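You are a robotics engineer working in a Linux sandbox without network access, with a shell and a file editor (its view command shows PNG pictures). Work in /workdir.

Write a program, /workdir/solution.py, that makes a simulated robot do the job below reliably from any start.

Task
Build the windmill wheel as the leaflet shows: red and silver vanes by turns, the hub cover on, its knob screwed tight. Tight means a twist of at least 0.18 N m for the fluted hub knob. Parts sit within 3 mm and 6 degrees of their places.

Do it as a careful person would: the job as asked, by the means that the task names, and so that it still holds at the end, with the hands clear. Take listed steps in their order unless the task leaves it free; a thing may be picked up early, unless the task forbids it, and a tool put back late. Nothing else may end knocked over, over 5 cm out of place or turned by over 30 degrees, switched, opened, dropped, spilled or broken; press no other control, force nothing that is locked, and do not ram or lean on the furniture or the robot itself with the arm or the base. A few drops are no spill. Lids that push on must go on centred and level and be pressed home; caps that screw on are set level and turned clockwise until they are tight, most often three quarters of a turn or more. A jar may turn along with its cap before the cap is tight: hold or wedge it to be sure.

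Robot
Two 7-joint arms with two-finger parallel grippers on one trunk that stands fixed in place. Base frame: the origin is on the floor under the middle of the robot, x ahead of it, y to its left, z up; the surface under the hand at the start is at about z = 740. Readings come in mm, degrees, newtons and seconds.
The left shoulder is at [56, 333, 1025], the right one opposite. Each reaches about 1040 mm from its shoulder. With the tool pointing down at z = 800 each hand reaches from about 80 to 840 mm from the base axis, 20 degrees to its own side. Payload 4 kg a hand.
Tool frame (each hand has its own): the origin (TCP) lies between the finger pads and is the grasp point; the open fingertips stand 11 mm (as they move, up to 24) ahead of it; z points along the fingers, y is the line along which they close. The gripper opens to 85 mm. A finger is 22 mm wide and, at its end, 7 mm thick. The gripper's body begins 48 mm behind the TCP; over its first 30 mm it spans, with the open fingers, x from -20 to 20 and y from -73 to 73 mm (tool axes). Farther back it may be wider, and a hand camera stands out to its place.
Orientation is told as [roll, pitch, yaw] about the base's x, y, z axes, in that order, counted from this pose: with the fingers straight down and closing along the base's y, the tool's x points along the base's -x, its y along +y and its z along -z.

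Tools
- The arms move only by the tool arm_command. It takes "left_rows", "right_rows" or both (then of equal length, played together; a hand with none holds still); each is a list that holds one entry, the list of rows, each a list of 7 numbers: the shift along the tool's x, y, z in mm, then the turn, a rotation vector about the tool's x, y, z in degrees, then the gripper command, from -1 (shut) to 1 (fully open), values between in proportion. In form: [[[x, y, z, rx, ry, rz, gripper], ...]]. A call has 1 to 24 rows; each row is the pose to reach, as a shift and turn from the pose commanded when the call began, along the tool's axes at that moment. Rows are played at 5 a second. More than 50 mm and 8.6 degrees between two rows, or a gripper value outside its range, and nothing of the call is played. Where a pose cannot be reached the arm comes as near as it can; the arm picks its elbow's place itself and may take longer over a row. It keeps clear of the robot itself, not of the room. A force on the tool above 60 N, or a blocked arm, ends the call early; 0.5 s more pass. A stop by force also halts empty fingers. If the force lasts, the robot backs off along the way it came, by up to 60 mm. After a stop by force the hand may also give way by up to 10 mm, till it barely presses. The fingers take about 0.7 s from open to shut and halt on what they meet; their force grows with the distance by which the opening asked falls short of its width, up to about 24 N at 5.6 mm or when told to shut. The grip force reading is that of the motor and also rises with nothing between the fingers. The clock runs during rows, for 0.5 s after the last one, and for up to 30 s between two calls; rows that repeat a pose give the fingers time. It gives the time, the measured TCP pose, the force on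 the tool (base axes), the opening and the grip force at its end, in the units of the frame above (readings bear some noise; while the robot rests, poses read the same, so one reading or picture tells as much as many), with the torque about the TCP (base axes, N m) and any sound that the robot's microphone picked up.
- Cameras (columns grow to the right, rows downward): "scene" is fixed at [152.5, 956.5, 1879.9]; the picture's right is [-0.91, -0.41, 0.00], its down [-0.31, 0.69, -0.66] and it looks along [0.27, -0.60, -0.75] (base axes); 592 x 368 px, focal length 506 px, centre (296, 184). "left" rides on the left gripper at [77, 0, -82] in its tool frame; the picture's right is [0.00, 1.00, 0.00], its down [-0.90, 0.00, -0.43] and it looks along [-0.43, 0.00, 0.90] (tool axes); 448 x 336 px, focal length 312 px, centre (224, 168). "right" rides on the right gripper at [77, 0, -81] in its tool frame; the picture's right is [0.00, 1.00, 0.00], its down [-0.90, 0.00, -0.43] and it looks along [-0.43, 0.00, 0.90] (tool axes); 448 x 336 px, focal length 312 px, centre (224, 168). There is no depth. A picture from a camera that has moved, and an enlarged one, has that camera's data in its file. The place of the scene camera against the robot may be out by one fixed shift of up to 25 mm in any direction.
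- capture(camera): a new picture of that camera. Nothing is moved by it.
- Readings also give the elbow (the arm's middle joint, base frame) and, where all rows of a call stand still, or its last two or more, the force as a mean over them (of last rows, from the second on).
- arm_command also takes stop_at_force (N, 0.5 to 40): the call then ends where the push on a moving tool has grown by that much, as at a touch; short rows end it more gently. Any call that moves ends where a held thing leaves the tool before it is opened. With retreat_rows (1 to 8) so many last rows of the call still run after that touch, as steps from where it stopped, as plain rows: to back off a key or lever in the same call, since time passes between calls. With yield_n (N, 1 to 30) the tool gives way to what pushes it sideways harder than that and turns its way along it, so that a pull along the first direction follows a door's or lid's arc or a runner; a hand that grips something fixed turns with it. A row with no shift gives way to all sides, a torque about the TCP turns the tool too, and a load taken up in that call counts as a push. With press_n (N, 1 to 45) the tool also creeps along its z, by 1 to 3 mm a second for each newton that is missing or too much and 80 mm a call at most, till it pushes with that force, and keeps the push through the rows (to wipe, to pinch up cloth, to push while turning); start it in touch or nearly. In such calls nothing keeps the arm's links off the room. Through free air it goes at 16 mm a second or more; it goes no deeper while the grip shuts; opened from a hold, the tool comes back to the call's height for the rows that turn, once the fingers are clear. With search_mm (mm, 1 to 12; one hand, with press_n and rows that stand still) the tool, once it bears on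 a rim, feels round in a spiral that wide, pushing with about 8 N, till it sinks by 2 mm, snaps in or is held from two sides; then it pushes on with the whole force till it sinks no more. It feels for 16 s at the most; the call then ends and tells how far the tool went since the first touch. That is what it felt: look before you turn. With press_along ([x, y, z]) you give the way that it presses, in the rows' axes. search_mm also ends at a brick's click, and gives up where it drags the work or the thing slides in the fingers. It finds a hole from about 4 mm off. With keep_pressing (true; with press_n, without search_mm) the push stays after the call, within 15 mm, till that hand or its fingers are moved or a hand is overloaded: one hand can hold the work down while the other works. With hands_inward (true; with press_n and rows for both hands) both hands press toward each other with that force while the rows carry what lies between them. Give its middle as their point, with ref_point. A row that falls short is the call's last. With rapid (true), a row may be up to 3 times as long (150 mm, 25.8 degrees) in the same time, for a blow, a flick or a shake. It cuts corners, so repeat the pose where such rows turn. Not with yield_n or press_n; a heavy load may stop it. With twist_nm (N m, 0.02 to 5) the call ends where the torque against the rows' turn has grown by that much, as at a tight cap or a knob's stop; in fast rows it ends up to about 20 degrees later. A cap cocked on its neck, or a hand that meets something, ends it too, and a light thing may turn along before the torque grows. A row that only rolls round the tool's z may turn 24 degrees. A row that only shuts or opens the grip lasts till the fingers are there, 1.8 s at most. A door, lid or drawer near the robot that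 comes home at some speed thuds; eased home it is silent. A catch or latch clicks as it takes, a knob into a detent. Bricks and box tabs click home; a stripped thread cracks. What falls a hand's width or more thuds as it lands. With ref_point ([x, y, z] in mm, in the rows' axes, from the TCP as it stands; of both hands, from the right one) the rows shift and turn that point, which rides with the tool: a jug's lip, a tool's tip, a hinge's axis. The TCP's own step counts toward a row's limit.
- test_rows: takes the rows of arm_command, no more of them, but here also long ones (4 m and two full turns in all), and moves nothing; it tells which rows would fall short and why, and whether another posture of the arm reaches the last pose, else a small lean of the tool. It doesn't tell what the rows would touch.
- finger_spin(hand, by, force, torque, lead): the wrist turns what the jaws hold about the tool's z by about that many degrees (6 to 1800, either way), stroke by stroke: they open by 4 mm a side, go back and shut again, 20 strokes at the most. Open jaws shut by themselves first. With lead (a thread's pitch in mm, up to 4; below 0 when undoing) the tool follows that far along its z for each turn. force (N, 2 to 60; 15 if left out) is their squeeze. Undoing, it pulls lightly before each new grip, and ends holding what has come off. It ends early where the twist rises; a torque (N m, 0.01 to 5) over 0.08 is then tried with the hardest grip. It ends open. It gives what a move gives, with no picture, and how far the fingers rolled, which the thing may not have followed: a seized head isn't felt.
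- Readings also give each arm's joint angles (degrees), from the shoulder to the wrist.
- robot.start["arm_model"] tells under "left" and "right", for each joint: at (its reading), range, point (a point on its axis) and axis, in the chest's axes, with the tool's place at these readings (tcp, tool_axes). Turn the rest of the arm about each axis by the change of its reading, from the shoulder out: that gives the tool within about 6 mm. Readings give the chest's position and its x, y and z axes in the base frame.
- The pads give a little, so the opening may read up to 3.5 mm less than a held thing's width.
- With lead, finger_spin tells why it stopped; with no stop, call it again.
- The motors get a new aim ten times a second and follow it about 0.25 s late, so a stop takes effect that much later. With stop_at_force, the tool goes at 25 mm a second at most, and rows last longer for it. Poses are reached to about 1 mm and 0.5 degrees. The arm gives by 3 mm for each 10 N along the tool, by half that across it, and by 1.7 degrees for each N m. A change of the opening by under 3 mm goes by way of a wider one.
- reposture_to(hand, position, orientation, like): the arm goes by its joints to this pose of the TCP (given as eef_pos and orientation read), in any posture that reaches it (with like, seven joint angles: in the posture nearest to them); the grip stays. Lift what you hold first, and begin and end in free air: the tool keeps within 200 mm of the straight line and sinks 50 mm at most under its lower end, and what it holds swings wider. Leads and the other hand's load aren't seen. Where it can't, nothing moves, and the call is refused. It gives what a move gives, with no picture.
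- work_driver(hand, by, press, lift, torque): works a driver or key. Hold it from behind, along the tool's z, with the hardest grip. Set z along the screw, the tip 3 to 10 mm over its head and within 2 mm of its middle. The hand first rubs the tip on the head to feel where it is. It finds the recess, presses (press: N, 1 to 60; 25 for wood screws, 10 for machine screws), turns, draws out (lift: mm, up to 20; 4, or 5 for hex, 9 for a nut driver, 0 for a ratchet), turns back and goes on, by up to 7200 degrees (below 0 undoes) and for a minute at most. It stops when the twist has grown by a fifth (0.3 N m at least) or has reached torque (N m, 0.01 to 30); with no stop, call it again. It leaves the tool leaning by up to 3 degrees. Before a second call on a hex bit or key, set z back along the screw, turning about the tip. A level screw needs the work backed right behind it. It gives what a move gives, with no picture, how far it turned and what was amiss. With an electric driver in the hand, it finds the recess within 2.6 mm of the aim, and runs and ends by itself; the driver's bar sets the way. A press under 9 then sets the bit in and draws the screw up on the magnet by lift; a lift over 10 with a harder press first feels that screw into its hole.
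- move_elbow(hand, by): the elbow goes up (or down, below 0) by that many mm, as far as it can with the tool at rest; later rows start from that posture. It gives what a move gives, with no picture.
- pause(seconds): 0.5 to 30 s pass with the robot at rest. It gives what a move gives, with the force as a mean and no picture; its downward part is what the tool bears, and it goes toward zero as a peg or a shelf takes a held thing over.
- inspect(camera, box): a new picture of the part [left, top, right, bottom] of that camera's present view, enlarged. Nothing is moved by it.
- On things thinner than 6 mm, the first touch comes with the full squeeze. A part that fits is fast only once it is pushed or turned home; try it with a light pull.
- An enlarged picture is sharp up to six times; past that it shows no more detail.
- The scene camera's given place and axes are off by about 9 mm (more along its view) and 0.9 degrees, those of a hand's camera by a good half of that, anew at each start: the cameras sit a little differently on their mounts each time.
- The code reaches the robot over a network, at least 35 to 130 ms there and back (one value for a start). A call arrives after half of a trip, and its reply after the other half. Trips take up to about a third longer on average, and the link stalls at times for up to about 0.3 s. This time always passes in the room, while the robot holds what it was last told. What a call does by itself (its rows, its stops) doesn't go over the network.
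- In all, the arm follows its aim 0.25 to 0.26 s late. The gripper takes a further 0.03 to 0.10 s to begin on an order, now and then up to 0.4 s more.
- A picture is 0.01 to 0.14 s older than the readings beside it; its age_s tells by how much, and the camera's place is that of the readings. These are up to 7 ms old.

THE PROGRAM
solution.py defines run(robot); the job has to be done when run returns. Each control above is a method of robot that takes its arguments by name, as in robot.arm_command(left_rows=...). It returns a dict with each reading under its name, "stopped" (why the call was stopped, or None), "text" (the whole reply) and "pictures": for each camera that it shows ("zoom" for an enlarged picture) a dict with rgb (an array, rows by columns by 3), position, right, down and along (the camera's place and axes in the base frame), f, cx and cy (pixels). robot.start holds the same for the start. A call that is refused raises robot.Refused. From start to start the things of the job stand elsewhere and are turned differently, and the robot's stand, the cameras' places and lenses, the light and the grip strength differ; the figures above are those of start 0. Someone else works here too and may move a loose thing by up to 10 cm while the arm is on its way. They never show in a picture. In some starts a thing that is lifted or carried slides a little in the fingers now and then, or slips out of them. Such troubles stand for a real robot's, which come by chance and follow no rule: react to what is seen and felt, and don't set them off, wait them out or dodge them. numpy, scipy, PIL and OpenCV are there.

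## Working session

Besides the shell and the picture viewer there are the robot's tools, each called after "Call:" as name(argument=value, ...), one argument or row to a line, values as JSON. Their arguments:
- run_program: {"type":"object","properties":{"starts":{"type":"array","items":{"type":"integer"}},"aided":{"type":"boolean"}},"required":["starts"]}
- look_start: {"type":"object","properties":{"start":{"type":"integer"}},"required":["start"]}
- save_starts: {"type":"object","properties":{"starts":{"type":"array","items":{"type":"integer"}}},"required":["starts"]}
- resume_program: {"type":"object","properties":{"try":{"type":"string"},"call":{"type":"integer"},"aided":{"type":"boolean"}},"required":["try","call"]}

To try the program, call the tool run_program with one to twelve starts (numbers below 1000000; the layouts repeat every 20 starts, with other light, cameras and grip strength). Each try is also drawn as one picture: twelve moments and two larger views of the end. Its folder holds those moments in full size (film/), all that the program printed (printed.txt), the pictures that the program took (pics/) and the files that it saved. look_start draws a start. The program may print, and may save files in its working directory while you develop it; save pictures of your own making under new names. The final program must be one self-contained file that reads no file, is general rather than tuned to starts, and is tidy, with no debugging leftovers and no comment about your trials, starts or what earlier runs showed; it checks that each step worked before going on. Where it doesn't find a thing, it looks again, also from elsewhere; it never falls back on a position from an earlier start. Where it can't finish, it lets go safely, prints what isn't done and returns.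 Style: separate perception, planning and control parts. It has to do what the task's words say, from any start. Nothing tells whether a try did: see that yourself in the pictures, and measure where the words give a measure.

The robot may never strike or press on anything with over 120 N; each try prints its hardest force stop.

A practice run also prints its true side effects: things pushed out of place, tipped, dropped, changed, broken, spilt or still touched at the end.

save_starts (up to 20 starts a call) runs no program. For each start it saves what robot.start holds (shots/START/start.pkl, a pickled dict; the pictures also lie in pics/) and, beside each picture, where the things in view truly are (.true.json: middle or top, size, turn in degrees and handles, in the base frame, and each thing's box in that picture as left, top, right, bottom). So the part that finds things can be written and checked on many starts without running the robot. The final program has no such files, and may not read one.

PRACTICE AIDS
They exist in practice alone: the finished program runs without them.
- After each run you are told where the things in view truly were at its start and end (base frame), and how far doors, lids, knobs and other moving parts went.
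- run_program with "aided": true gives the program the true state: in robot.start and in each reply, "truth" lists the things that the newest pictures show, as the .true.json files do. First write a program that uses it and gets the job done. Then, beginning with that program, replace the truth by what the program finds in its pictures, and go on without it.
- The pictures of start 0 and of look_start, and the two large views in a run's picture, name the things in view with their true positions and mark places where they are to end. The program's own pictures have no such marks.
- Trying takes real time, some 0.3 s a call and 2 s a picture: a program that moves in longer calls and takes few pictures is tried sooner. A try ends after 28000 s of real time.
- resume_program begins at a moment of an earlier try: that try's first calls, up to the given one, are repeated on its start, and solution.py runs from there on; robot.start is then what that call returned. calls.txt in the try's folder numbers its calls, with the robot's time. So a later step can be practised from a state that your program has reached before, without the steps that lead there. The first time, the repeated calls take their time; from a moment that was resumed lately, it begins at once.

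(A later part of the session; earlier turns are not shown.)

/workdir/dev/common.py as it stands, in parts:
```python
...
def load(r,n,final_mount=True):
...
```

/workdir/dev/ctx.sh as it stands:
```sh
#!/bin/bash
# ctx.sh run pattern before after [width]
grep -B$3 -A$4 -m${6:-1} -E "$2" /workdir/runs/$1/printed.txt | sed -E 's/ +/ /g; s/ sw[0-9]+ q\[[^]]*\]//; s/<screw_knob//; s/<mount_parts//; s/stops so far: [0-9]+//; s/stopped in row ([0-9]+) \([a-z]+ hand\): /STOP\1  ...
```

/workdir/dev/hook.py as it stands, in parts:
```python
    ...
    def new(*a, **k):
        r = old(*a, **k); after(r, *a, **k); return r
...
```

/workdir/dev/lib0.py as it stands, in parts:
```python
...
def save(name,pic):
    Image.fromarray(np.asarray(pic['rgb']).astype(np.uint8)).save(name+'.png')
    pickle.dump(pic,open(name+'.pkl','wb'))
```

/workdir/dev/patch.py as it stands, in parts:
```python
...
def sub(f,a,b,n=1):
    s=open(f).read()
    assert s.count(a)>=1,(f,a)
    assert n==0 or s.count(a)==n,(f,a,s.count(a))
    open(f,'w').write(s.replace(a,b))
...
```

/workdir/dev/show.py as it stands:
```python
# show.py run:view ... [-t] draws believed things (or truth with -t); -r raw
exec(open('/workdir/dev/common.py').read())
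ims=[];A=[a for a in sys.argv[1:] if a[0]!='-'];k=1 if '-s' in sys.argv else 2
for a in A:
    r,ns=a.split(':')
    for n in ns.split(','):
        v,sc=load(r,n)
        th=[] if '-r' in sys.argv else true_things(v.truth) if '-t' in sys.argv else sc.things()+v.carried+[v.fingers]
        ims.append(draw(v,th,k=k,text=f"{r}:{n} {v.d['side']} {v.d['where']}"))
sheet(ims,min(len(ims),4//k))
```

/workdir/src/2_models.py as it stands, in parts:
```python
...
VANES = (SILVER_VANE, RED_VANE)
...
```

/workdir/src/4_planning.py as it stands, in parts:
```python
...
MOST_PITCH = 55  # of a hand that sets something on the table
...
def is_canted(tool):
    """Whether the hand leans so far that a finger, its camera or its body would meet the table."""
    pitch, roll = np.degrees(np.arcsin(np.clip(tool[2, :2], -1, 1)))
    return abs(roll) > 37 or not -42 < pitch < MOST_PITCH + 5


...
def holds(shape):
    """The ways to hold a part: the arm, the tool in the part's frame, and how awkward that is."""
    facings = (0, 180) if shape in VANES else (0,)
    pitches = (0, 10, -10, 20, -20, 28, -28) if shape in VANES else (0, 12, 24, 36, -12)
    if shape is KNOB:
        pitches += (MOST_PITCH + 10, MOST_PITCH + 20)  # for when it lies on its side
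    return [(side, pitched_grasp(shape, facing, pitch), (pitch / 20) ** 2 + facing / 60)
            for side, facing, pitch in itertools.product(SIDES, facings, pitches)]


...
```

```bash
cd /workdir && dev/ctx.sh 032_start46 "the fingers met something above the knob" 14 3 200; echo; tail -30 runs/032_start57/printed.txt | cut -c1-200; ls runs/032_start57 runs/032_start46; ls runs/032_start46/pics | tail -3;  ls runs/032_start57/pics | tail -3; ls runs/032_start44/pics | tail -3
```

```text
 LANDED [((716.0, 174.0, 755.0), 90, 126.0)]
[129] 262s l travel<send<view_from n14 [ 562. 241.1 1012. ] f-90 l26 w85.0 F[0.1 0.3 0.3] T-0.01
[130] view 32 left view_from<overhead_views<look_for
 SEEN 0.71/91 knob [709.3 169.3 746.8] yaw -45.7 tilt 94.6 ERR [ 3.1 2.2 -9.1] dyaw 8.3 true tilt 90
 SEEN 0.70/93 knob [707.1 169.6 751.5] yaw -50.2 tilt 91.9 ERR [ 0.9 2.6 -3.9] dyaw 3.8 true tilt 90
[131] 272s l travel<send<view_from n18 [735. 197. 864.8] f30 l42 w85.0 F[-0.5 0.6 -0.5] T0.0
[132] view 33 left reach_for
 FIT track_part 0.87/71 knob [705. 167.8 754.1] yaw -61.6 tilt 85.4 ERR [-1.4 0.9 0.1] dyaw -7.6 true tilt 90
[133] 274s l move<reach_for<_drop n5 [724.7 189.3 797.3] f28 l36 w64.6 F[-0.4 0.6 0. ] T-0.04
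[134] view 34 left reach_for<_drop
 FIT track_part 0.82/72 knob [705.4 167.9 754.9] yaw -57.6 tilt 87.6 ERR [-1. 1. 0.4] dyaw -3.6 true tilt 90
 MOUNTED taking [((716.0, 174.0, 755.0), 90, 126.0)] False
[135] 276s l move<take<_drop n2 [725.8 189.4 793.5] f29 l37 w48.1 F[-0.5 -1. 0.3] T-0.04
[136] 278s l feel_toward<take<_drop n7 [726. 190.5 775.5] f29 l37 w48.1 F[-0.2 0.4 1.4] T0.05 STOP7 FORCE
Setback: the fingers met something above the knob
[137] 280s l move<rise<free_hands n9 [726.4 191.2 868.1] f29 l37 w48.1 F[ 0.5 -0.3 0.2] T-0.01
[138] 284s l travel<send<view_from n14 [ 699. 204.7 1013.6] f-60 l26 w85.5 F[ 0.2 -0.5 -0.3] T-0.01
[139] view 35 left view_from<overhead_views<look_for

[61] 121s l travel<send<view_from n10 [ 704.5  108.9 1011.6] f-60 l25 w85.5 F[ 0.3 -0.1 -0.2] T-0.04 sw2 q[ 13  41   6  58 -26  66  58]
[62] view 24 left view_from<overhead_views<look_for
      WHEEL True wheel frame [619.8 -20.3 740. ] yaw -1.3 tilt 0.0 ERR [-0.2  1.7  0.4] dyaw -0.3 true tilt 0 (0.88, 452)
      FIT <genexpr> 0.11/60 knob [613.  -23.3 799.1] yaw 15.8 tilt 0.0 ERR [-108.  -103.3   56.1] dyaw 13.8 true tilt 90
      FIT <genexpr> 0.31/69 knob [616.5 -34.4 795.5] yaw -23.7 tilt 16.3 ERR [-107.1 -116.5   52. ] dyaw 19.3 true tilt 90
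      SEEN 0.75/87 knob [709.   81.5 754.7] yaw -93.1 tilt 86.4 ERR [-0.1  2.2  0.4] dyaw -5.1 true tilt 90
      SEEN 0.74/88 knob [708.9  81.5 752. ] yaw -98.3 tilt 85.8 ERR [-0.1  1.9 -2.1] dyaw -10.3 true tilt 90
[63] 129s l travel<send<view_from n10 [686.8  37.5 892.1] f0 l26 w85.5 F[-0.1  0.3  0. ] T0.0 sw26 q[ 49  48  36  74 -21  41 -15]
[64] view 25 left view_from<overhead_views<choose_transfer
[65] 130s l travel<send<view_from n4 [685.4 127.3 891.6] f-0 l26 w85.5 F[ 0.7 -0.6  0.1] T-0.01 sw20 q[ 40  42  31  85 -22  34  -5]
[66] view 26 left view_from<overhead_views<choose_transfer
      FIT track_part 0.80/86 knob [708.7  81.3 753.8] yaw -115.1 tilt 84.3 ERR [-0.4  1.7  0. ] dyaw 17.9 true tilt 90
Setback: no knob can be gripped
[67] 134s l travel<send<view_from n10 [ 703.7  113.3 1013.4] f-60 l26 w85.5 F[ 0.1 -0.8  0.2] T0.03 sw1 q[ 11  41   3  58 -24  66  58]
[68] view 27 left view_from<overhead_views<look_for
      WHEEL True wheel frame [619.6 -20.5 740. ] yaw -1.3 tilt 0.0 ERR [-0.4  1.5  0.4] dyaw -0.3 true tilt 0 (0.88, 455)
      FIT <genexpr> 0.15/62 knob [619.9 -31.1 799.1] yaw 15.4 tilt 0.1 ERR [-101.1 -111.1   56.1] dyaw 13.4 true tilt 90
      FIT <genexpr> 0.31/69 knob [615.9 -34.2 795. ] yaw 20.1 tilt 16.4 ERR [-107.6 -116.5   51.5] dyaw 18.1 true tilt 90
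      SEEN 0.78/86 knob [708.9  81.3 749.1] yaw -95.0 tilt 84.8 ERR [-0.2  1.9 -4.9] dyaw -7.0 true tilt 90
      SEEN 0.74/87 knob [708.8  81.4 756.3] yaw -99.5 tilt 86.7 ERR [-0.2  1.7  2. ] dyaw -11.5 true tilt 90
[69] 140s l travel<send<view_from n10 [687.9  38.2 893.6] f-0 l26 w85.5 F[ 0.2  0.  -0.1] T0.02 sw24 q[ 48  48  34  74 -19  41 -17]
[70] view 28 left view_from<overhead_views<choose_transfer
[71] 143s l travel<send<view_from n4 [687.3 127.8 893.9] f0 l26 w85.5 F[ 0.1 -0.2 -0.5] T0.03 sw19 q[ 39  42  30  84 -19  34  -7]
[72] view 29 left view_from<overhead_views<choose_transfer
      FIT track_part 0.79/88 knob [708.9  81.4 753.6] yaw -106.7 tilt 84.6 ERR [-0.2  1.8 -0.3] dyaw -18.7 true tilt 90
Setback: no knob can be gripped
[73] 147s l travel<park<withdraw n14 [399.3 517.9 958.8] f0 l0 w85.5 F[0.2 0.2 0.7] T0.04 sw11 q[ -3  18  35 105 -12  60  42]
Not done: drop; drop; drop; drop; drop; drop; drop; mount; p
                                                                                                                                                                                                        
cpu 36 views 30
runs/032_start46:
calls.txt
film
film.png
pics
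printed.txt
solution.py
v000.pkl
v001.pkl
v002.pkl
v003.pkl
v004.pkl
v005.pkl
v006.pkl
v007.pkl
v008.pkl
v009.pkl
v010.pkl
v011.pkl
v012.pkl
v013.pkl
v014.pkl
v015.pkl
v016.pkl
v017.pkl
v018.pkl
v019.pkl
v020.pkl
v021.pkl
v022.pkl
v023.pkl
v024.pkl
v025.pkl
v026.pkl
v027.pkl
v028.pkl
v029.pkl
v030.pkl
v031.pkl
v032.pkl
v033.pkl
v034.pkl
v035.pkl
v036.pkl
v037.pkl
v038.pkl
v039.pkl
v040.pkl
v041.pkl
v042.pkl
v043.pkl
v044.pkl
v045.pkl
v046.pkl

runs/032_start57:
calls.txt
film
film.png
pics
printed.txt
solution.py
v000.pkl
v001.pkl
v002.pkl
v003.pkl
v004.pkl
v005.pkl
v006.pkl
v007.pkl
v008.pkl
v009.pkl
v010.pkl
v011.pkl
v012.pkl
v013.pkl
v014.pkl
v015.pkl
v016.pkl
v017.pkl
v018.pkl
v019.pkl
v020.pkl
v021.pkl
v022.pkl
v023.pkl
v024.pkl
v025.pkl
v026.pkl
v027.pkl
v028.pkl
v029.pkl
234_scene.png
235_left.json
235_left.png
091_left.png
093_left.json
093_left.png
364_left.png
366_left.json
366_left.png
```

```bash
cd /workdir && python dev/show.py 32.46:33,34 && cat src/2_models.py
```

```text
# =============================================================================
# Part models
# =============================================================================

TABLE = 740.0
TRAY_FLOOR, TRAY_RIM = TABLE + 4, TABLE + 14

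# Heights in the wheel count from its foot.
RING_TOP, RING_MIDDLE = 8.0, 114.0
POCKET_FLOOR, POCKET_MIDDLE, HUB_TOP = 8.0, 46.0, 16.0
COVER_SEAT, KNOB_SEAT, THREAD_START, STUD_TOP = 32.0, 52.0, 59.0, 63.0
THREAD_PITCH = 1.25

PINCH = shift(0, 0, 18)  # the place in the tool frame about which a held part can pivot
BLADE_PITCH = 14.44
BLADE = shift(0, 0, 14.5) @ turn(BLADE_PITCH * X)  # the plane of a vane's blade

# A tone tells how the inner side of an edge differs from what lies around it:
# in which colour channel, and whether it is higher (1), lower (-1) or either.
LIGHTNESS, REDNESS, YELLOWNESS = range(3)
TONES = [(LIGHTNESS, -1), (LIGHTNESS, 1), (LIGHTNESS, 0), (REDNESS, 1), (YELLOWNESS, 1),
         (YELLOWNESS, 1)]
DARK, BRIGHT, GREY, RED, WOOD, BROWN = range(len(TONES))

# Points along edges, each with the edge's direction and its two faces' normals.
Edges = namedtuple("Edges", "points along face side tone")


@dataclass(eq=False)
class Shape:
    """The edges by which a thing is seen and the convex solids that it fills."""
    name: str
    edges: Edges
    solids: list
    spots: list = ()  # points on its faces, each with its tone
    period: float = 360.0  # the turn after which it looks the same, 0 if round
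    spot_share: float = 0.45  # the share of the spots that must show in their tone
    tops: tuple = (Z,)  # the sides that may face up

    @cached_property
    def radius(self):
        return norm(self.edges.points, axis=1).max()

    @cached_property
    def middle(self):
        return (self.edges.points.min(0) + self.edges.points.max(0)) / 2

    @cached_property
    def sparse_edges(self):
        """Some of the edges that show from above."""
        thing = Thing(self, np.eye(4))
        hidden = [thing.hides(5000 * top, thing.points, -0.7) for top in self.tops]
        shown = np.flatnonzero(~np.all(hidden, axis=0))
        return select(self.edges, np.unique(shown[np.linspace(0, len(shown) - 1, 140).astype(int)]))


@dataclass(eq=False)
class Thing:
    shape: Shape
    pose: np.ndarray

    @property
    def points(self):
        return apply(self.pose, self.shape.edges.points)

    @property
    def middle(self):
        return apply(self.pose, self.shape.middle)

    def heights_over_faces(self, points):
        local = apply(inv(self.pose), points)
        return [local @ solid[:, :3].T + solid[:, 3] for solid in self.shape.solids]

    def contains(self, points, margin=0.0):
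        return np.any([h.max(-1) < margin for h in self.heights_over_faces(points)], axis=0)

    def touches(self, other, margin):
        if distance(self.pose, other.pose) > self.shape.radius + other.shape.radius + margin:
            return False
        return (self.contains(other.points, margin).any()
                or other.contains(self.points, margin).any())

    def hides(self, eye, points, margin):
        hidden = np.zeros(len(points), bool)
        for start, end in zip(self.heights_over_faces(eye), self.heights_over_faces(points)):
            start, end = start - margin, end - margin
            crossing = np.abs(start) / (np.abs(start - end) + 1e-9)
            enters = np.where(start > 0, np.where(end > 0, 2, crossing), 0).max(1)
            leaves = np.where(end > 0, np.minimum(crossing, 1), 1).min(1)
            hidden |= enters < leaves
        return hidden


def join(edge_sets):
    return Edges(*(np.concatenate(column) for column in zip(*edge_sets)))


def select(edges, chosen):
    return Edges(*(column[chosen] for column in edges))


def moved(pose, edges):
    axes = pose[:3, :3].T
    return Edges(apply(pose, edges.points), edges.along @ axes, edges.face @ axes,
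                 edges.side @ axes, edges.tone)


def edge(start, end, face, side, tone, spacing):
    start, end = np.asarray(start, float), np.asarray(end, float)
    count = max(1, round(norm(end - start) / spacing))
    points = start + np.outer((np.arange(count) + 0.5) / count, end - start)
    vectors = (np.tile(vector, (count, 1)) for vector in (unit(end - start), face, side))
    return Edges(points, *vectors, np.full(count, tone))


def rim(outline, height, tone, spacing, face=Z):
    """The edges round a level face: anticlockwise for a body, clockwise for a hole."""
    corners = outline + height * Z
    return join(edge(a, b, face, unit(np.cross(b - a, Z)), tone, spacing)
                for a, b in zip(corners, np.roll(corners, -1, 0)))


def prism(outline, bottom, top, tone, spacing):
    """The edges of an upright prism; only sharp corners give upright edges."""
    sides = unit(np.cross(np.roll(outline, -1, 0) - outline, Z))
    uprights = [edge(corner + bottom * Z, corner + top * Z, before, after, tone, spacing)
                for corner, before, after in zip(outline, np.roll(sides, 1, 0), sides)
                if before @ after < 0.5 and top - bottom > spacing]
    return join([rim(outline, top, tone, spacing),
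                 rim(outline, bottom, tone, spacing, -Z), *uprights])


def printed(outline, tone, spacing):
    """The edges of a flat figure, which show from every side."""
    edges = rim(outline, 0, tone, spacing)
    return edges._replace(side=0.01 * edges.side - Z)


def hull_edges(corners, tone, spacing):
    """The edges of the convex body that these corners span."""
    hull = ConvexHull(corners)
    facets, normals = hull.simplices, hull.equations[:, :3]
    pairs = [[a, b] for a, around in enumerate(hull.neighbors) for b in around
             if a < b and angle_between(normals[a], normals[b]) > 1]
    return join(edge(*corners[np.intersect1d(*facets[pair])], *normals[pair], tone, spacing)
                for pair in pairs)


def hull_solid(corners):
    return np.unique(ConvexHull(corners).equations.round(5), axis=0)


def solid(outline, bottom, top, pose=np.eye(4)):
    return hull_solid(apply(pose, np.vstack([outline + bottom * Z, outline + top * Z])))


def circle(radius, corners):
    return radius * heading((np.arange(corners) + 0.5) * 360 / corners)


def polygon(*corners):
    return np.array([(x, y, 0) for x, y in corners], float)


def rectangle(x0, x1, y0, y1):
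    return polygon((x0, y0), (x1, y0), (x1, y1), (x0, y1))


def wheel_shape():
    """The frame, with a pocket on its x axis."""
    spoke = join(edge((74, 4 * way, 6), (100, 4 * way, 6), Z, way * Y, DARK, 3) for way in (-1, 1))
    pocket = rim(rectangle(32.9, 59.3, -8.25, 8.25)[::-1], HUB_TOP, BRIGHT, 4)
    sector = join([pocket, moved(turn(22.5 * Z), spoke)])
    edges = [prism(circle(123.05, 96), 0, RING_TOP, DARK, 4),
             rim(circle(105.1, 64)[::-1], RING_TOP, DARK, 5),
             rim(circle(66.3, 16), HUB_TOP, BROWN, 3),
             *(moved(turn(45 * k * Z), sector) for k in range(8))]
    solids = [solid(circle(122, 32), 0, 5), solid(circle(66.3, 16), 0, HUB_TOP),
              solid(circle(4.3, 8), 0, STUD_TOP)]
    spots = [(HUB_TOP * Z + 22 * heading(angle), BROWN) for angle in range(0, 360, 90)]
    spots += [(RING_TOP * Z + RING_MIDDLE * heading(angle), DARK) for angle in range(22, 360, 45)]
    return Shape("wheel frame", join(edges), solids, spots, 45, 0.6)


def vane_shape(name, tone):
    """A vane, counted from the foot of its wooden block, with x along the blade."""
    block = rectangle(-11.7, 12, -6.9, 6.9)
    tip = [(99.8 - 5.5 * share ** 2, 35.15 * share) for share in np.linspace(-1, 1, 7)]
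    blade = polygon((12, -9.37), *tip, (12, 9.37))
    edges = join([prism(block, 0, 24, WOOD, 3), moved(BLADE, printed(blade, tone, 3)),
                  rim(rectangle(64.2, 72.3, -15.2, 15.2), 0, WOOD, 3, -Z)])
    solids = [solid(block, 0, 24), solid(blade, -1.05, 1.05, BLADE)]
    spots = [((x, 0, 20), WOOD) for x in (0, -6, 6)]
    spots += [(point, tone) for point in apply(BLADE, polygon((50, 0), (80, -18), (80, 18)))]
    return Shape(name, edges, solids, spots, spot_share=0.8)


def cover_shape():
    plate, boss = circle(60.1, 72), circle(16.6, 24)
    edges = [prism(plate, 0, 3.3, BRIGHT, 5), rim(boss, 20, GREY, 5),
             rim(circle(4.5, 12)[::-1], 20, BRIGHT, 3)]
    solids = [solid(plate[::3], 0, 3.3), solid(boss, 0, 20)]
    return Shape("hub cover", join(edges), solids, [(p + 3 * Z, BRIGHT) for p in circle(48, 8)], 0)


def knob_shape():
    """The knob, with one of its eight ribs on the x axis."""
    profile = ((14.5, 7.2), (16.7, 9.5), (16.6, 21.5), (11, 23.7))
    head = np.vstack([radius * heading(np.arange(0, 360, 45)) + z * Z for radius, z in profile])
    collar = np.vstack([circle(11, 16) + z * Z for z in (0, 7.2)])
    edges = join(hull_edges(corners, DARK, 2) for corners in (head, collar))
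    spots = [(point + 17 * Z, DARK) for point in circle(9, 4)]
    return Shape("knob", edges, [hull_solid(head), hull_solid(collar)], spots, 45, tops=(Z, X))


def leaflet_shape():
    """The leaning sheet, counted from the middle of its foot, with x to its back."""
    sheet = rectangle(-210, 210, 0, 297)
    figures = [(126, 63, 52, 52), (-25, 69, 58, 44), (-152, 187, 45, 34)]
    edges = [printed(sheet, BRIGHT, 10)]
    edges += [printed(circle(1, 24) * (a, b, 0) + (x, y, 0), DARK, 20) for x, y, a, b in figures]
    leaning = turn(-90 * Z) @ turn(63 * X)
    profile = polygon((0, 0), (193, 0), (135, 265))
    spots = [(point, BRIGHT) for point in apply(leaning, grid([-190, -90, 60, 190], [22], [0]))]
    return Shape("leaflet", moved(leaning, join(edges)), [solid(profile, -210, 210, turn(90 * X))],
                 spots)


def assembly_shape(things):
    """Several things as one shape, with what can be seen of them from above."""
    def uncovered(points, owner):
        hidden = [thing.hides(5000 * Z, points, 1) for thing in things if thing is not owner]
        return ~np.any(hidden, axis=0)

    edges = [select(moved(thing.pose, thing.shape.edges), uncovered(thing.points, thing))
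             for thing in things]
    spots = [(apply(thing.pose, point), tone)
             for thing in things for point, tone in thing.shape.spots[::3]
             if uncovered(apply(thing.pose, [point]), thing)[0]]
    solids = [faces @ inv(thing.pose) for thing in things for faces in thing.shape.solids]
    return Shape("wheel", join(edges), solids, spots, spot_share=0.75)


def rolled(angle):
    """A vane's turn about the long axis of its block."""
    return turn_about(12 * Z, angle * X)


def is_upside_down(part):
    return part.shape in VANES and tilt_of(part.pose) > 90


def is_toppled(part):
    return part.shape is KNOB and tilt_of(part.pose) > 45


def gripping_frame(part):
    """A part's pose as far as it matters to the fingers."""
    if is_toppled(part):
        return part.pose @ turn(bearing(part.pose[2]) * Z)
    return part.pose @ rolled(180) if is_upside_down(part) else part.pose


def fingertip(opening):
    """How far the fingertips stand ahead of the TCP."""
    return np.interp(opening, [21, 42, 64, 85], [24, 22.2, 18, 10.8])


@lru_cache(maxsize=None)
def hand_shape(opening, with_body=True):
    """The gripper in its tool frame, from profiles in the plane of the fingers."""
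    gap, tip = opening / 2, fingertip(opening)
    pad = rectangle(gap, gap + 7.5, tip - 38, tip)
    back = polygon((gap + 5, tip - 50), (gap + 25, tip - 50), (gap + 13, tip - 19),
                   (gap + 5, tip - 19))
    links = polygon((5, -85), (55 + gap / 2.4, -85), (gap + 33, tip - 52), (gap + 14, tip - 37),
                    (gap + 1, tip - 37))
    profiles = [(outline * (way, 1, 1), -half, half) for way in (-1, 1)
                for outline, half in ((pad, 11), (back, 10), (links, 20))]
    if with_body:
        profiles += [(rectangle(-46, 46, -330, -78), -46, 46),
                     (rectangle(-52, 52, -125, -70), 46, 104)]
    upright = make_pose(axes=np.column_stack([Y, Z, X]))
    edges = moved(upright, join(prism(*profile, DARK, 8) for profile in profiles))
    return Shape("hand", edges, [solid(*profile, upright) for profile in profiles])


WHEEL, COVER, KNOB, LEAFLET = wheel_shape(), cover_shape(), knob_shape(), leaflet_shape()
SILVER_VANE, RED_VANE = vane_shape("silver vane", GREY), vane_shape("red vane", RED)
VANES = (SILVER_VANE, RED_VANE)
PARTS = (*VANES, COVER, KNOB)  # in the leaflet's order
```

View /workdir/v/a.png

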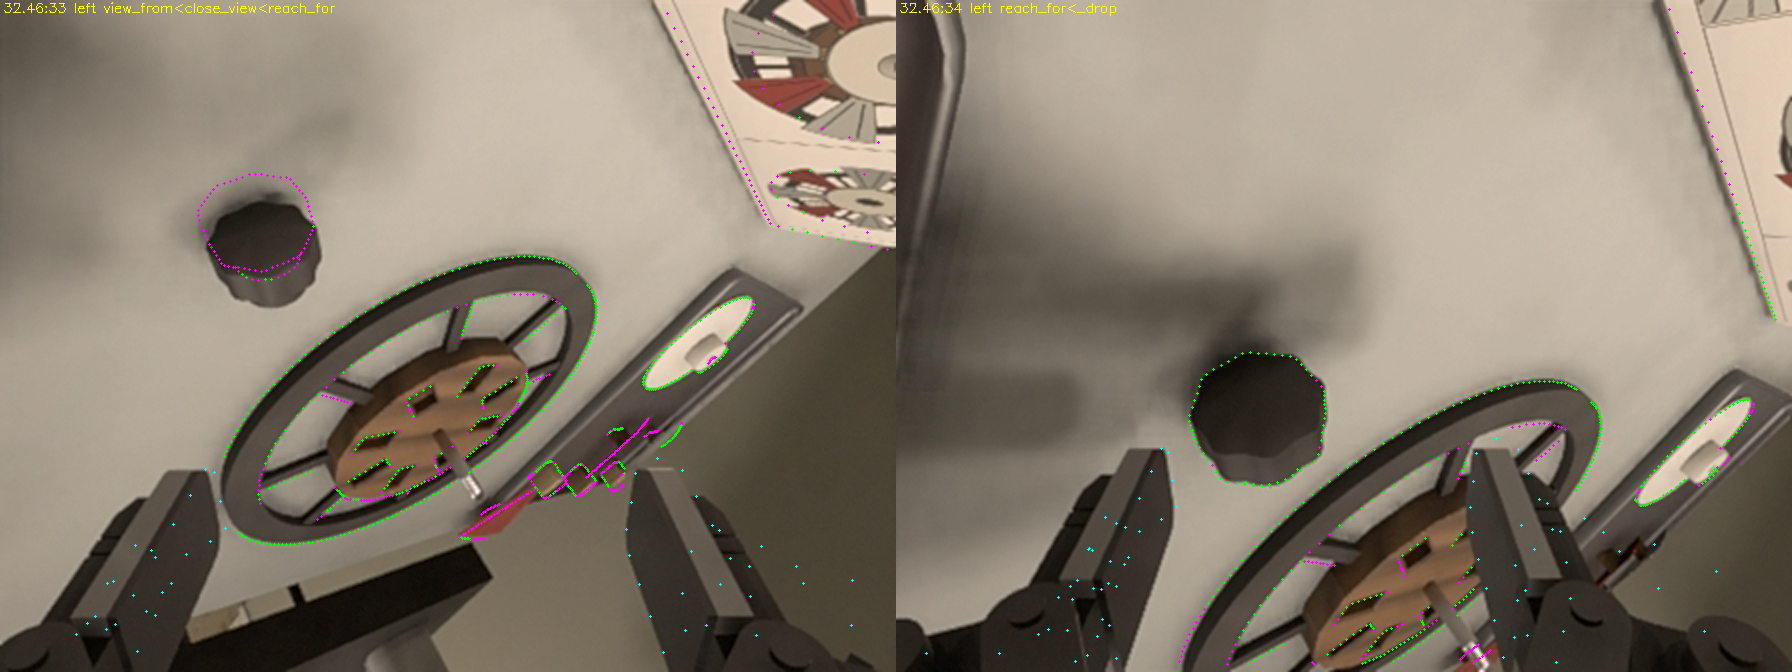

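```bash
cd /workdir; grep -n "is_canted" src/*.py
```

```text
src/4_planning.py:53:def is_canted(tool):
src/4_planning.py:247:    choices = [choice for choice in choices if not is_canted(choice.tool)]
src/4_planning.py:253:               for pose in equivalents(shape, goal) if not is_canted(hold)]
src/4_planning.py:324:    return min(options, key=lambda hold: (hold[2, 2] > 0, is_canted(hold)))
```

```bash
cd /workdir && cat src/5_control.py; cat dev/patch.py
```

```text
# =============================================================================
# Control
# =============================================================================

ROWS_PER_CALL = 23
REST_JOINTS = [-25, 16, 5, 104, 0, 60, 30]
HEAVIEST = 1.2  # no part weighs that much by itself


class Setback(Exception):
    """A step did not work and has used up so many tries; things near `where` may have moved."""

    def __init__(self, message, where=None, tries=1):
        super().__init__(message)
        self.where, self.tries = where, tries


class Link:
    """The robot and its latest readings."""

    def __init__(self, robot):
        self.robot = robot
        self.readings = dict(robot.start)

    def call(self, control, **arguments):
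        try:
            reply = getattr(self.robot, control)(**arguments)
        except self.robot.Refused as refusal:
            raise Setback(f"{control} was refused: {refusal}") from refusal
        self.readings.update(reply)
        return reply


class Arm:
    """One arm with its gripper and its camera."""

    def __init__(self, link, side):
        self.link, self.side = link, side
        self.aim = self.pose  # the commanded pose, from which rows count
        self.opening = 85.0
        self.mount = np.eye(4)  # from the camera's reported pose to its true one
        self.load = None  # the held part, in the tool frame

    def reading(self, name):
        return np.asarray(self.link.readings[f"{self.side}_{name}"], float)

    @property
    def pose(self):
        axes = Rotation.from_euler("xyz", self.reading("orientation"), degrees=True).as_matrix()
        return make_pose(self.reading("eef_pos"), axes @ np.diag([-1, 1, -1]))

    @property
    def width(self):
        return float(self.reading("gripper_width"))

    def weigh_load(self):
        self.play([self.aim] * 6)
        return -self.reading("mean force")[2]

    def is_caught(self):
        return all(self.weigh_load() > HEAVIEST for _ in range(2))

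    def resists_pull(self):
        """Lifts the held part a little and lowers it again. Returns whether it is caught."""
        start = self.pose
        self.move(raised(start, 6), 2)
        caught = self.is_caught()
        self.move(start, 2)
        return caught

    def carried(self):
        return [Thing(self.load.shape, self.pose @ self.load.pose)] if self.load else []

    def bodies(self):
        hand = Thing(hand_shape(round(max(self.width, self.opening))), np.eye(4))
        return [hand, self.load, sagged(self.load)] if self.load else [hand]

    def placed(self, tool):
        return [Thing(body.shape, tool @ body.pose) for body in self.bodies()]

    def look(self):
        picture = self.link.call("capture", camera=self.side)["pictures"][self.side]
        return View(picture, self.mount, Thing(hand_shape(round(self.width), False), self.pose))

    def look_at_load(self):
        """Takes a picture and measures in it how the load sits in the fingers."""
        view = self.look()
        measured = measure_load(view, self.pose, self.load)
        if measured is None:
            raise Setback(f"the {self.load.shape.name} cannot be made out in the fingers")
        self.load.pose = measured
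        return view

    def play(self, poses, **options):
        """Plays poses as rows. Returns whether the arm was stopped on the way."""
        gripper = float(np.clip(self.opening / 42.5 - 1, -1, 1))
        for first in range(0, len(poses), ROWS_PER_CALL):
            batch = poses[first:first + ROWS_PER_CALL]
            rows = [[*place(step).tolist(), *rotation_vector(step).tolist(), gripper]
                    for step in inv(self.aim) @ batch]
            reply = self.link.call("arm_command", **{f"{self.side}_rows": [rows]}, **options)
            self.aim = batch[-1]
            short = "out of reach" in reply["text"] and self.is_astray()
            if short or reply["stopped"]:
                self.aim = self.pose
            self.check_load()
            if short:
                raise Setback(f"the {self.side} hand fell short of its aim")
            if reply["stopped"]:
                return True
        return False

    def is_astray(self):
        return distance(self.aim, self.pose) > 2.5 or turn_between(self.aim, self.pose) > 1.5

    def check_load(self):
        if self.load and self.width < GRIPS[self.load.shape].width - 5:
            name, self.load = self.load.shape.name, None
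            raise Setback(f"the {name} has left the {self.side} hand", place(self.pose))

    def follow(self, poses):
        """Goes through free air and comes to rest."""
        if self.play([*poses, poses[-1]]):
            raise Setback(f"the {self.side} arm was stopped: {self.link.readings['stopped']}")
        self.aim = blend(self.aim, self.pose, 1 if self.is_astray() else 0.3)

    def line_to(self, goal, step):
        start = self.aim
        return in_rows(lambda share: blend(start, goal, share), step)

    def move(self, goal, step=20):
        self.follow(self.line_to(goal, step))

    def centre_on(self, goal):
        """Corrects what the hand, in free air, is off to the side of a pose."""
        if level_distance(self.pose, goal) > 1.2:
            self.aim = blend(self.aim, self.pose, 0.8)
            self.move(goal)

    def mend_posture(self):
        """Restores the posture that the plans count on: no joint turned over, the elbow up."""
        joints = self.reading("joint angles")
        if not self.load and (np.abs(joints[[0, 2, 4]]).max() > 95 or joints[5] < 0):
            with suppress(Setback):
                self.rise(TABLE + 200)
            position = place(raised(rest_pose(self.side), 90)).tolist()
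            self.link.call("reposture_to", hand=self.side, position=position,
                           orientation=[0, 0, 180], like=REST_JOINTS)
            self.aim = self.pose
        if swivel_of(self.side, self.pose, self.reading("elbow")) > 45:
            self.link.call("move_elbow", hand=self.side, by=200)
            self.aim = self.pose

    def travel(self, goal, obstacles):
        self.mend_posture()
        wrist_roll = -SIDES[self.side] * self.reading("joint angles")[6]
        rows = plan_route(self.side, self.aim, goal, wrist_roll, self.bodies(), obstacles)
        if not rows:
            raise Setback(f"the {self.side} hand finds no free way")
        self.follow(rows)

    def feel_toward(self, goal, force, step=4):
        """Goes slowly until something pushes back. Returns whether something did."""
        start, way = self.aim, place(goal) - place(self.aim)
        touched = self.play([*self.line_to(goal, step), goal], stop_at_force=force)
        if touched and "on the row's line" in self.link.readings["stopped"]:
            self.aim = blend(start, goal, (place(self.pose) - place(start)) @ way / (way @ way))
        return touched

    def press(self, poses, force, **options):
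        """Plays rows while pushing straight down."""
        down = (self.aim[:3, :3].T @ -Z).tolist()
        stopped = self.play(poses, press_n=force, press_along=down, **options)
        if not stopped:
            give = 1 + 0.3 * force
            self.aim = raised(self.aim, (self.pose - self.aim)[2, 3] - give)
        return stopped

    def wiggle_in(self):
        """Feels round for the opening under the held part and pushes it in."""
        self.press([self.aim] * 10, 10, search_mm=3)
        self.aim = self.pose

    def set_opening(self, opening):
        self.opening = opening
        self.play([self.aim])

    def let_go(self):
        grip, self.load = GRIPS[self.load.shape], None
        self.set_opening(ROLLING_OPENING if self.width > grip.width + 3 else grip.leaving)

    def set_down(self):
        """Lowers the load until it bears on something and lets go. Returns it as it then lies."""
        self.feel_toward(raised(self.aim, TABLE - 3 - lowest_point(self.carried())), 3, step=5)
        part, = self.carried()
        self.let_go()
        return part

    def clear_pose(self, tool, height=CLEAR_HEIGHT):
        """The pose, raised until the hand and its load are above a height."""
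        placed = self.placed(tool)
        lowest = min(lowest_point(placed[:2]), lowest_point(placed) + SAG_ROOM)
        return raised(tool, max(height - lowest, 0))

    def rise(self, height=CLEAR_HEIGHT):
        goal = self.clear_pose(self.aim, height)
        if distance(goal, self.aim) > 3:
            self.move(goal, 12)

    def wind_up(self, poses, axis, enough):
        """Turns clockwise about a vertical axis, step by step. Returns the most twist met.

        Single readings are noisy, so three in a row are averaged.
        """
        twists, most = [0, 0], 0
        for pose in poses:
            self.play([pose])
            lever = (place(self.pose) - axis) / 1000
            torque = self.reading("torque") + np.cross(lever, self.reading("contact_force"))
            twists.append(torque[2])
            most = max(most, np.mean(twists[-3:]))
            if most >= enough:
                break
        return most
import re
def sub(f,a,b,n=1):
    s=open(f).read()
    assert s.count(a)>=1,(f,a)
    assert n==0 or s.count(a)==n,(f,a,s.count(a))
    open(f,'w').write(s.replace(a,b))
def between(f,a,b,new):
    s=open(f).read();i=s.index(a);j=s.index(b,i) if b else len(s)
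    open(f,'w').write(s[:i]+new+s[j:])
G,M,P,L,C,J=[f'/workdir/src/{n}.py' for n in ('1_geometry','2_models','3_perception','4_planning','5_control','6_job')]
```

```bash
cd /workdir && python - <<'E'
exec(open('dev/patch.py').read())
sub(L,'''def is_canted(tool):
    """Whether the hand leans so far that a finger, its camera or its body would meet the table."""
    pitch, roll = np.degrees(np.arcsin(np.clip(tool[2, :2], -1, 1)))
    return abs(roll) > 37 or not -42 < pitch < MOST_PITCH + 5''','''def is_canted(shape, tool):
    """Whether the hand leans so far that a finger, its camera or its body would meet the table."""
    pitch, roll = np.degrees(np.arcsin(np.clip(tool[2, :2], -1, 1)))
    return abs(roll) > (37 if shape in VANES else 24) or not -42 < pitch < MOST_PITCH + 5''')
sub(L,'is_canted(choice.tool)]','is_canted(part.shape, choice.tool)]')
sub(L,'if not is_canted(hold)]','if not is_canted(shape, hold)]')
sub(L,'is_canted(hold)))','is_canted(load.shape, hold)))')
sub(L,'(MOST_PITCH + 10, MOST_PITCH + 20)  # for when it lies on its side','(MOST_PITCH + 10, MOST_PITCH + 20, MOST_PITCH + 30)  # for a toppled knob')
E
cat runs/029_start2000/printed.txt | cut -c1-200; ls runs/029_start2000/pics | grep png | tail -20; cat shots/0/pics/*scene.true.json 2>/dev/null | head -c 3000; ls shots/0 shots/0/pics
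```

```text
Setback: the red vane has left the left hand
Setback: the hub cover is caught on something
Setback: the hub cover is caught on something
Setback: the hub cover is caught on something
Not done: the hub cover; setting the knob on; screwing the knob tight; the last check
196_right.png
200_left.png
202_left.png
209_left.png
218_left.png
221_right.png
223_right.png
231_right.png
240_right.png
243_left.png
246_right.png
249_right.png
260_right.png
264_left.png
267_right.png
269_right.png
281_right.png
284_left.png
288_right.png
290_right.png
{"time_s": 0.0, "things": [{"name": "windmill wheel frame", "centre": [579.0, 12.0, 771.0], "size": [246.0, 246.0, 63.0], "yaw": -84.0, "tilt": 0, "foot_top_z": [740.0, 803.0], "box": [261, 149, 341, 208]}, {"name": "silver windmill vane", "centre": [562.0, 466.0, 755.0], "size": [112.0, 68.0, 25.0], "yaw": 120.0, "tilt": 7, "foot_top_z": [737.0, 774.0], "box": [220, 277, 248, 319]}, {"name": "red windmill vane", "centre": [517.0, 251.0, 756.0], "size": [112.0, 68.0, 25.0], "yaw": 0.0, "tilt": 0, "foot_top_z": [744.0, 769.0], "box": [265, 227, 297, 249]}, {"name": "silver windmill vane", "centre": [517.0, 335.0, 756.0], "size": [112.0, 68.0, 25.0], "yaw": 0.0, "tilt": 0, "foot_top_z": [744.0, 769.0], "box": [250, 249, 293, 275]}, {"name": "red windmill vane", "centre": [581.0, -204.0, 757.0], "size": [112.0, 68.0, 25.0], "yaw": 156.0, "tilt": 5, "foot_top_z": [742.0, 773.0], "box": [313, 120, 345, 144]}, {"name": "silver windmill vane", "centre": [742.0, 431.0, 756.0], "size": [112.0, 68.0, 25.0], "yaw": -178.0, "tilt": 6, "foot_top_z": [737.0, 775.0], "box": [161, 252, 203, 279]}, {"name": "red windmill vane", "centre": [664.0, 335.0, 756.0], "size": [112.0, 68.0, 25.0], "yaw": 0.0, "tilt": 0, "foot_top_z": [744.0, 769.0], "box":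 [202, 231, 244, 256]}, {"name": "silver windmill vane", "centre": [493.0, -433.0, 756.0], "size": [112.0, 68.0, 25.0], "yaw": 61.0, "tilt": 6, "foot_top_z": [737.0, 775.0], "box": [357, 90, 387, 107]}, {"name": "red windmill vane", "centre": [501.0, -309.0, 756.0], "size": [112.0, 68.0, 25.0], "yaw": 0.0, "tilt": 0, "foot_top_z": [744.0, 769.0], "box": [343, 111, 376, 127]}, {"name": "windmill hub cover", "centre": [733.0, -327.0, 755.0], "size": [120.0, 120.0, 20.0], "yaw": 90.0, "tilt": 0, "foot_top_z": [745.0, 765.0], "box": [283, 90, 317, 112]}, {"name": "fluted hub knob", "centre": [645.0, 187.0, 754.0], "size": [32.0, 32.0, 24.0], "yaw": -113.0, "tilt": 16, "foot_top_z": [737.0, 772.0], "box": [250, 203, 262, 214]}, {"name": "windmill parts tray", "centre": [580.0, -308.0, 747.0], "size": [270.0, 310.0, 14.0], "yaw": -90.0, "tilt": 0, "foot_top_z": [740.0, 754.0], "box": [283, 82, 392, 153]}]}shots/0:
pics
start.pkl

shots/0/pics:
000_left.json
000_left.png
000_left.true.json
000_right.json
000_right.png
000_right.true.json
000_scene.json
000_scene.png
000_scene.true.json
```

```bash
cd /workdir && python - <<'E'
from PIL import Image
d='runs/029_start2000/pics/'
ims=[Image.open(d+n).convert('RGB').resize((672,504),Image.LANCZOS) for n in ('246_right.png','249_right.png','260_right.png')]
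W=Image.new('RGB',(672*3,504))
for i,m in enumerate(ims):W.paste(m,(672*i,0))
W.save('v/wedge.png')
E
python - <<'E'
import json,glob
for s in range(20):
    for f in glob.glob(f'/workdir/shots/{s}/pics/000_scene.true.json'):
        T=json.load(open(f))['things']
        print(s,[(t['name'][-6:],t['centre'],t['size'] if 'tray' in t['name'] else '',t['yaw'],t['tilt']) for t in T if 'cover' in t['name'] or 'tray' in t['name']])
E
```

```text
0 [(' cover', [733.0, -327.0, 755.0], '', 90.0, 0), ('s tray', [580.0, -308.0, 747.0], [270.0, 310.0, 14.0], -90.0, 0)]
1 [(' cover', [616.0, -238.0, 754.0], '', -4.0, 0), ('e tray', [495.0, 435.0, 747.0], [270.0, 310.0, 14.0], -90.0, 0), ('s tray', [539.0, -243.0, 747.0], [270.0, 310.0, 14.0], -94.0, 0)]
2 [(' cover', [681.0, -270.0, 754.0], '', -180.0, 0), ('e tray', [617.0, 344.0, 747.0], [270.0, 310.0, 14.0], -86.0, 0), ('s tray', [611.0, -294.0, 747.0], [270.0, 310.0, 14.0], -89.0, 0)]
3 [(' cover', [690.0, -422.0, 754.0], '', 82.0, 0), ('s tray', [611.0, -385.0, 747.0], [270.0, 310.0, 14.0], -88.0, 0), ('e tray', [614.0, 286.0, 747.0], [270.0, 310.0, 14.0], -97.0, 0)]
4 [(' cover', [687.0, -280.0, 754.0], '', 132.0, 0), ('e tray', [613.0, 407.0, 747.0], [270.0, 310.0, 14.0], -96.0, 0), ('s tray', [602.0, -269.0, 747.0], [270.0, 310.0, 14.0], -82.0, 0)]
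5 [(' cover', [744.0, -363.0, 754.0], '', 65.0, 0), ('e tray', [658.0, 298.0, 747.0], [270.0, 310.0, 14.0], -83.0, 0), ('s tray', [662.0, -373.0, 747.0], [270.0, 310.0, 14.0], -104.0, 0)]
6 [(' cover', [668.0, -297.0, 754.0], '', -156.0, 0), ('s tray', [587.0, -335.0, 747.0], [270.0, 310.0, 14.0], -94.0, 0), ('e tray', [632.0, 383.0, 747.0], [270.0, 310.0, 14.0], -88.0, 0)]
7 [(' cover', [664.0, -224.0, 754.0], '', 80.0, 0), ('e tray', [595.0, 335.0, 747.0], [270.0, 310.0, 14.0], -90.0, 0), ('s tray', [578.0, -266.0, 747.0], [270.0, 310.0, 14.0], -90.0, 0)]
8 [(' cover', [599.0, -316.0, 754.0], '', -6.0, 0), ('e tray', [556.0, 292.0, 747.0], [270.0, 310.0, 14.0], -88.0, 0), ('s tray', [544.0, -353.0, 747.0], [270.0, 310.0, 14.0], -96.0, 0)]
9 [(' cover', [749.0, -329.0, 754.0], '', 113.0, 0), ('s tray', [668.0, -350.0, 747.0], [270.0, 310.0, 14.0], -79.0, 0), ('e tray', [651.0, 274.0, 747.0], [270.0, 310.0, 14.0], -79.0, 0)]
10 [(' cover', [597.0, -307.0, 754.0], '', 0.0, 0), ('e tray', [547.0, 258.0, 747.0], [270.0, 310.0, 14.0], -85.0, 0), ('s tray', [543.0, -339.0, 747.0], [270.0, 310.0, 14.0], -91.0, 0)]
11 [(' cover', [815.0, -367.0, 754.0], '', 1.0, 0), ('s tray', [745.0, -367.0, 747.0], [270.0, 310.0, 14.0], -89.0, 0), ('e tray', [685.0, 254.0, 747.0], [270.0, 310.0, 14.0], -95.0, 0)]
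12 [(' cover', [745.0, -443.0, 754.0], '', -6.0, 0), ('e tray', [703.0, 213.0, 747.0], [270.0, 310.0, 14.0], -96.0, 0), ('s tray', [697.0, -396.0, 747.0], [270.0, 310.0, 14.0], -97.0, 0)]
13 [(' cover', [770.0, -451.0, 754.0], '', -5.0, 0), ('e tray', [700.0, 245.0, 747.0], [270.0, 310.0, 14.0], -81.0, 0)]
14 [(' cover', [636.0, -393.0, 754.0], '', 101.0, 0), ('e tray', [545.0, 335.0, 747.0], [270.0, 310.0, 14.0], -90.0, 0), ('s tray', [570.0, -340.0, 747.0], [270.0, 310.0, 14.0], -95.0, 0)]
15 [(' cover', [677.0, -263.0, 754.0], '', -5.0, 0), ('s tray', [592.0, -245.0, 747.0], [270.0, 310.0, 14.0], -89.0, 0), ('e tray', [596.0, 379.0, 747.0], [270.0, 310.0, 14.0], -88.0, 0)]
16 [(' cover', [661.0, -227.0, 754.0], '', 11.0, 0), ('s tray', [586.0, -259.0, 747.0], [270.0, 310.0, 14.0], -92.0, 0), ('e tray', [609.0, 367.0, 747.0], [270.0, 310.0, 14.0], -93.0, 0)]
17 [(' cover', [700.0, -309.0, 754.0], '', 177.0, 0), ('s tray', [612.0, -342.0, 747.0], [270.0, 310.0, 14.0], -108.0, 0), ('e tray', [595.0, 335.0, 747.0], [270.0, 310.0, 14.0], -90.0, 0)]
18 [(' cover', [627.0, -259.0, 754.0], '', 78.0, 0), ('e tray', [573.0, 422.0, 747.0], [270.0, 310.0, 14.0], -86.0, 0), ('s tray', [550.0, -245.0, 747.0], [270.0, 310.0, 14.0], -87.0, 0)]
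19 [(' cover', [538.0, -169.0, 754.0], '', 96.0, 0), ('e tray', [529.0, 474.0, 747.0], [270.0, 310.0, 14.0], -94.0, 0), ('s tray', [480.0, -200.0, 747.0], [270.0, 310.0, 14.0], -87.0, 0)]
```

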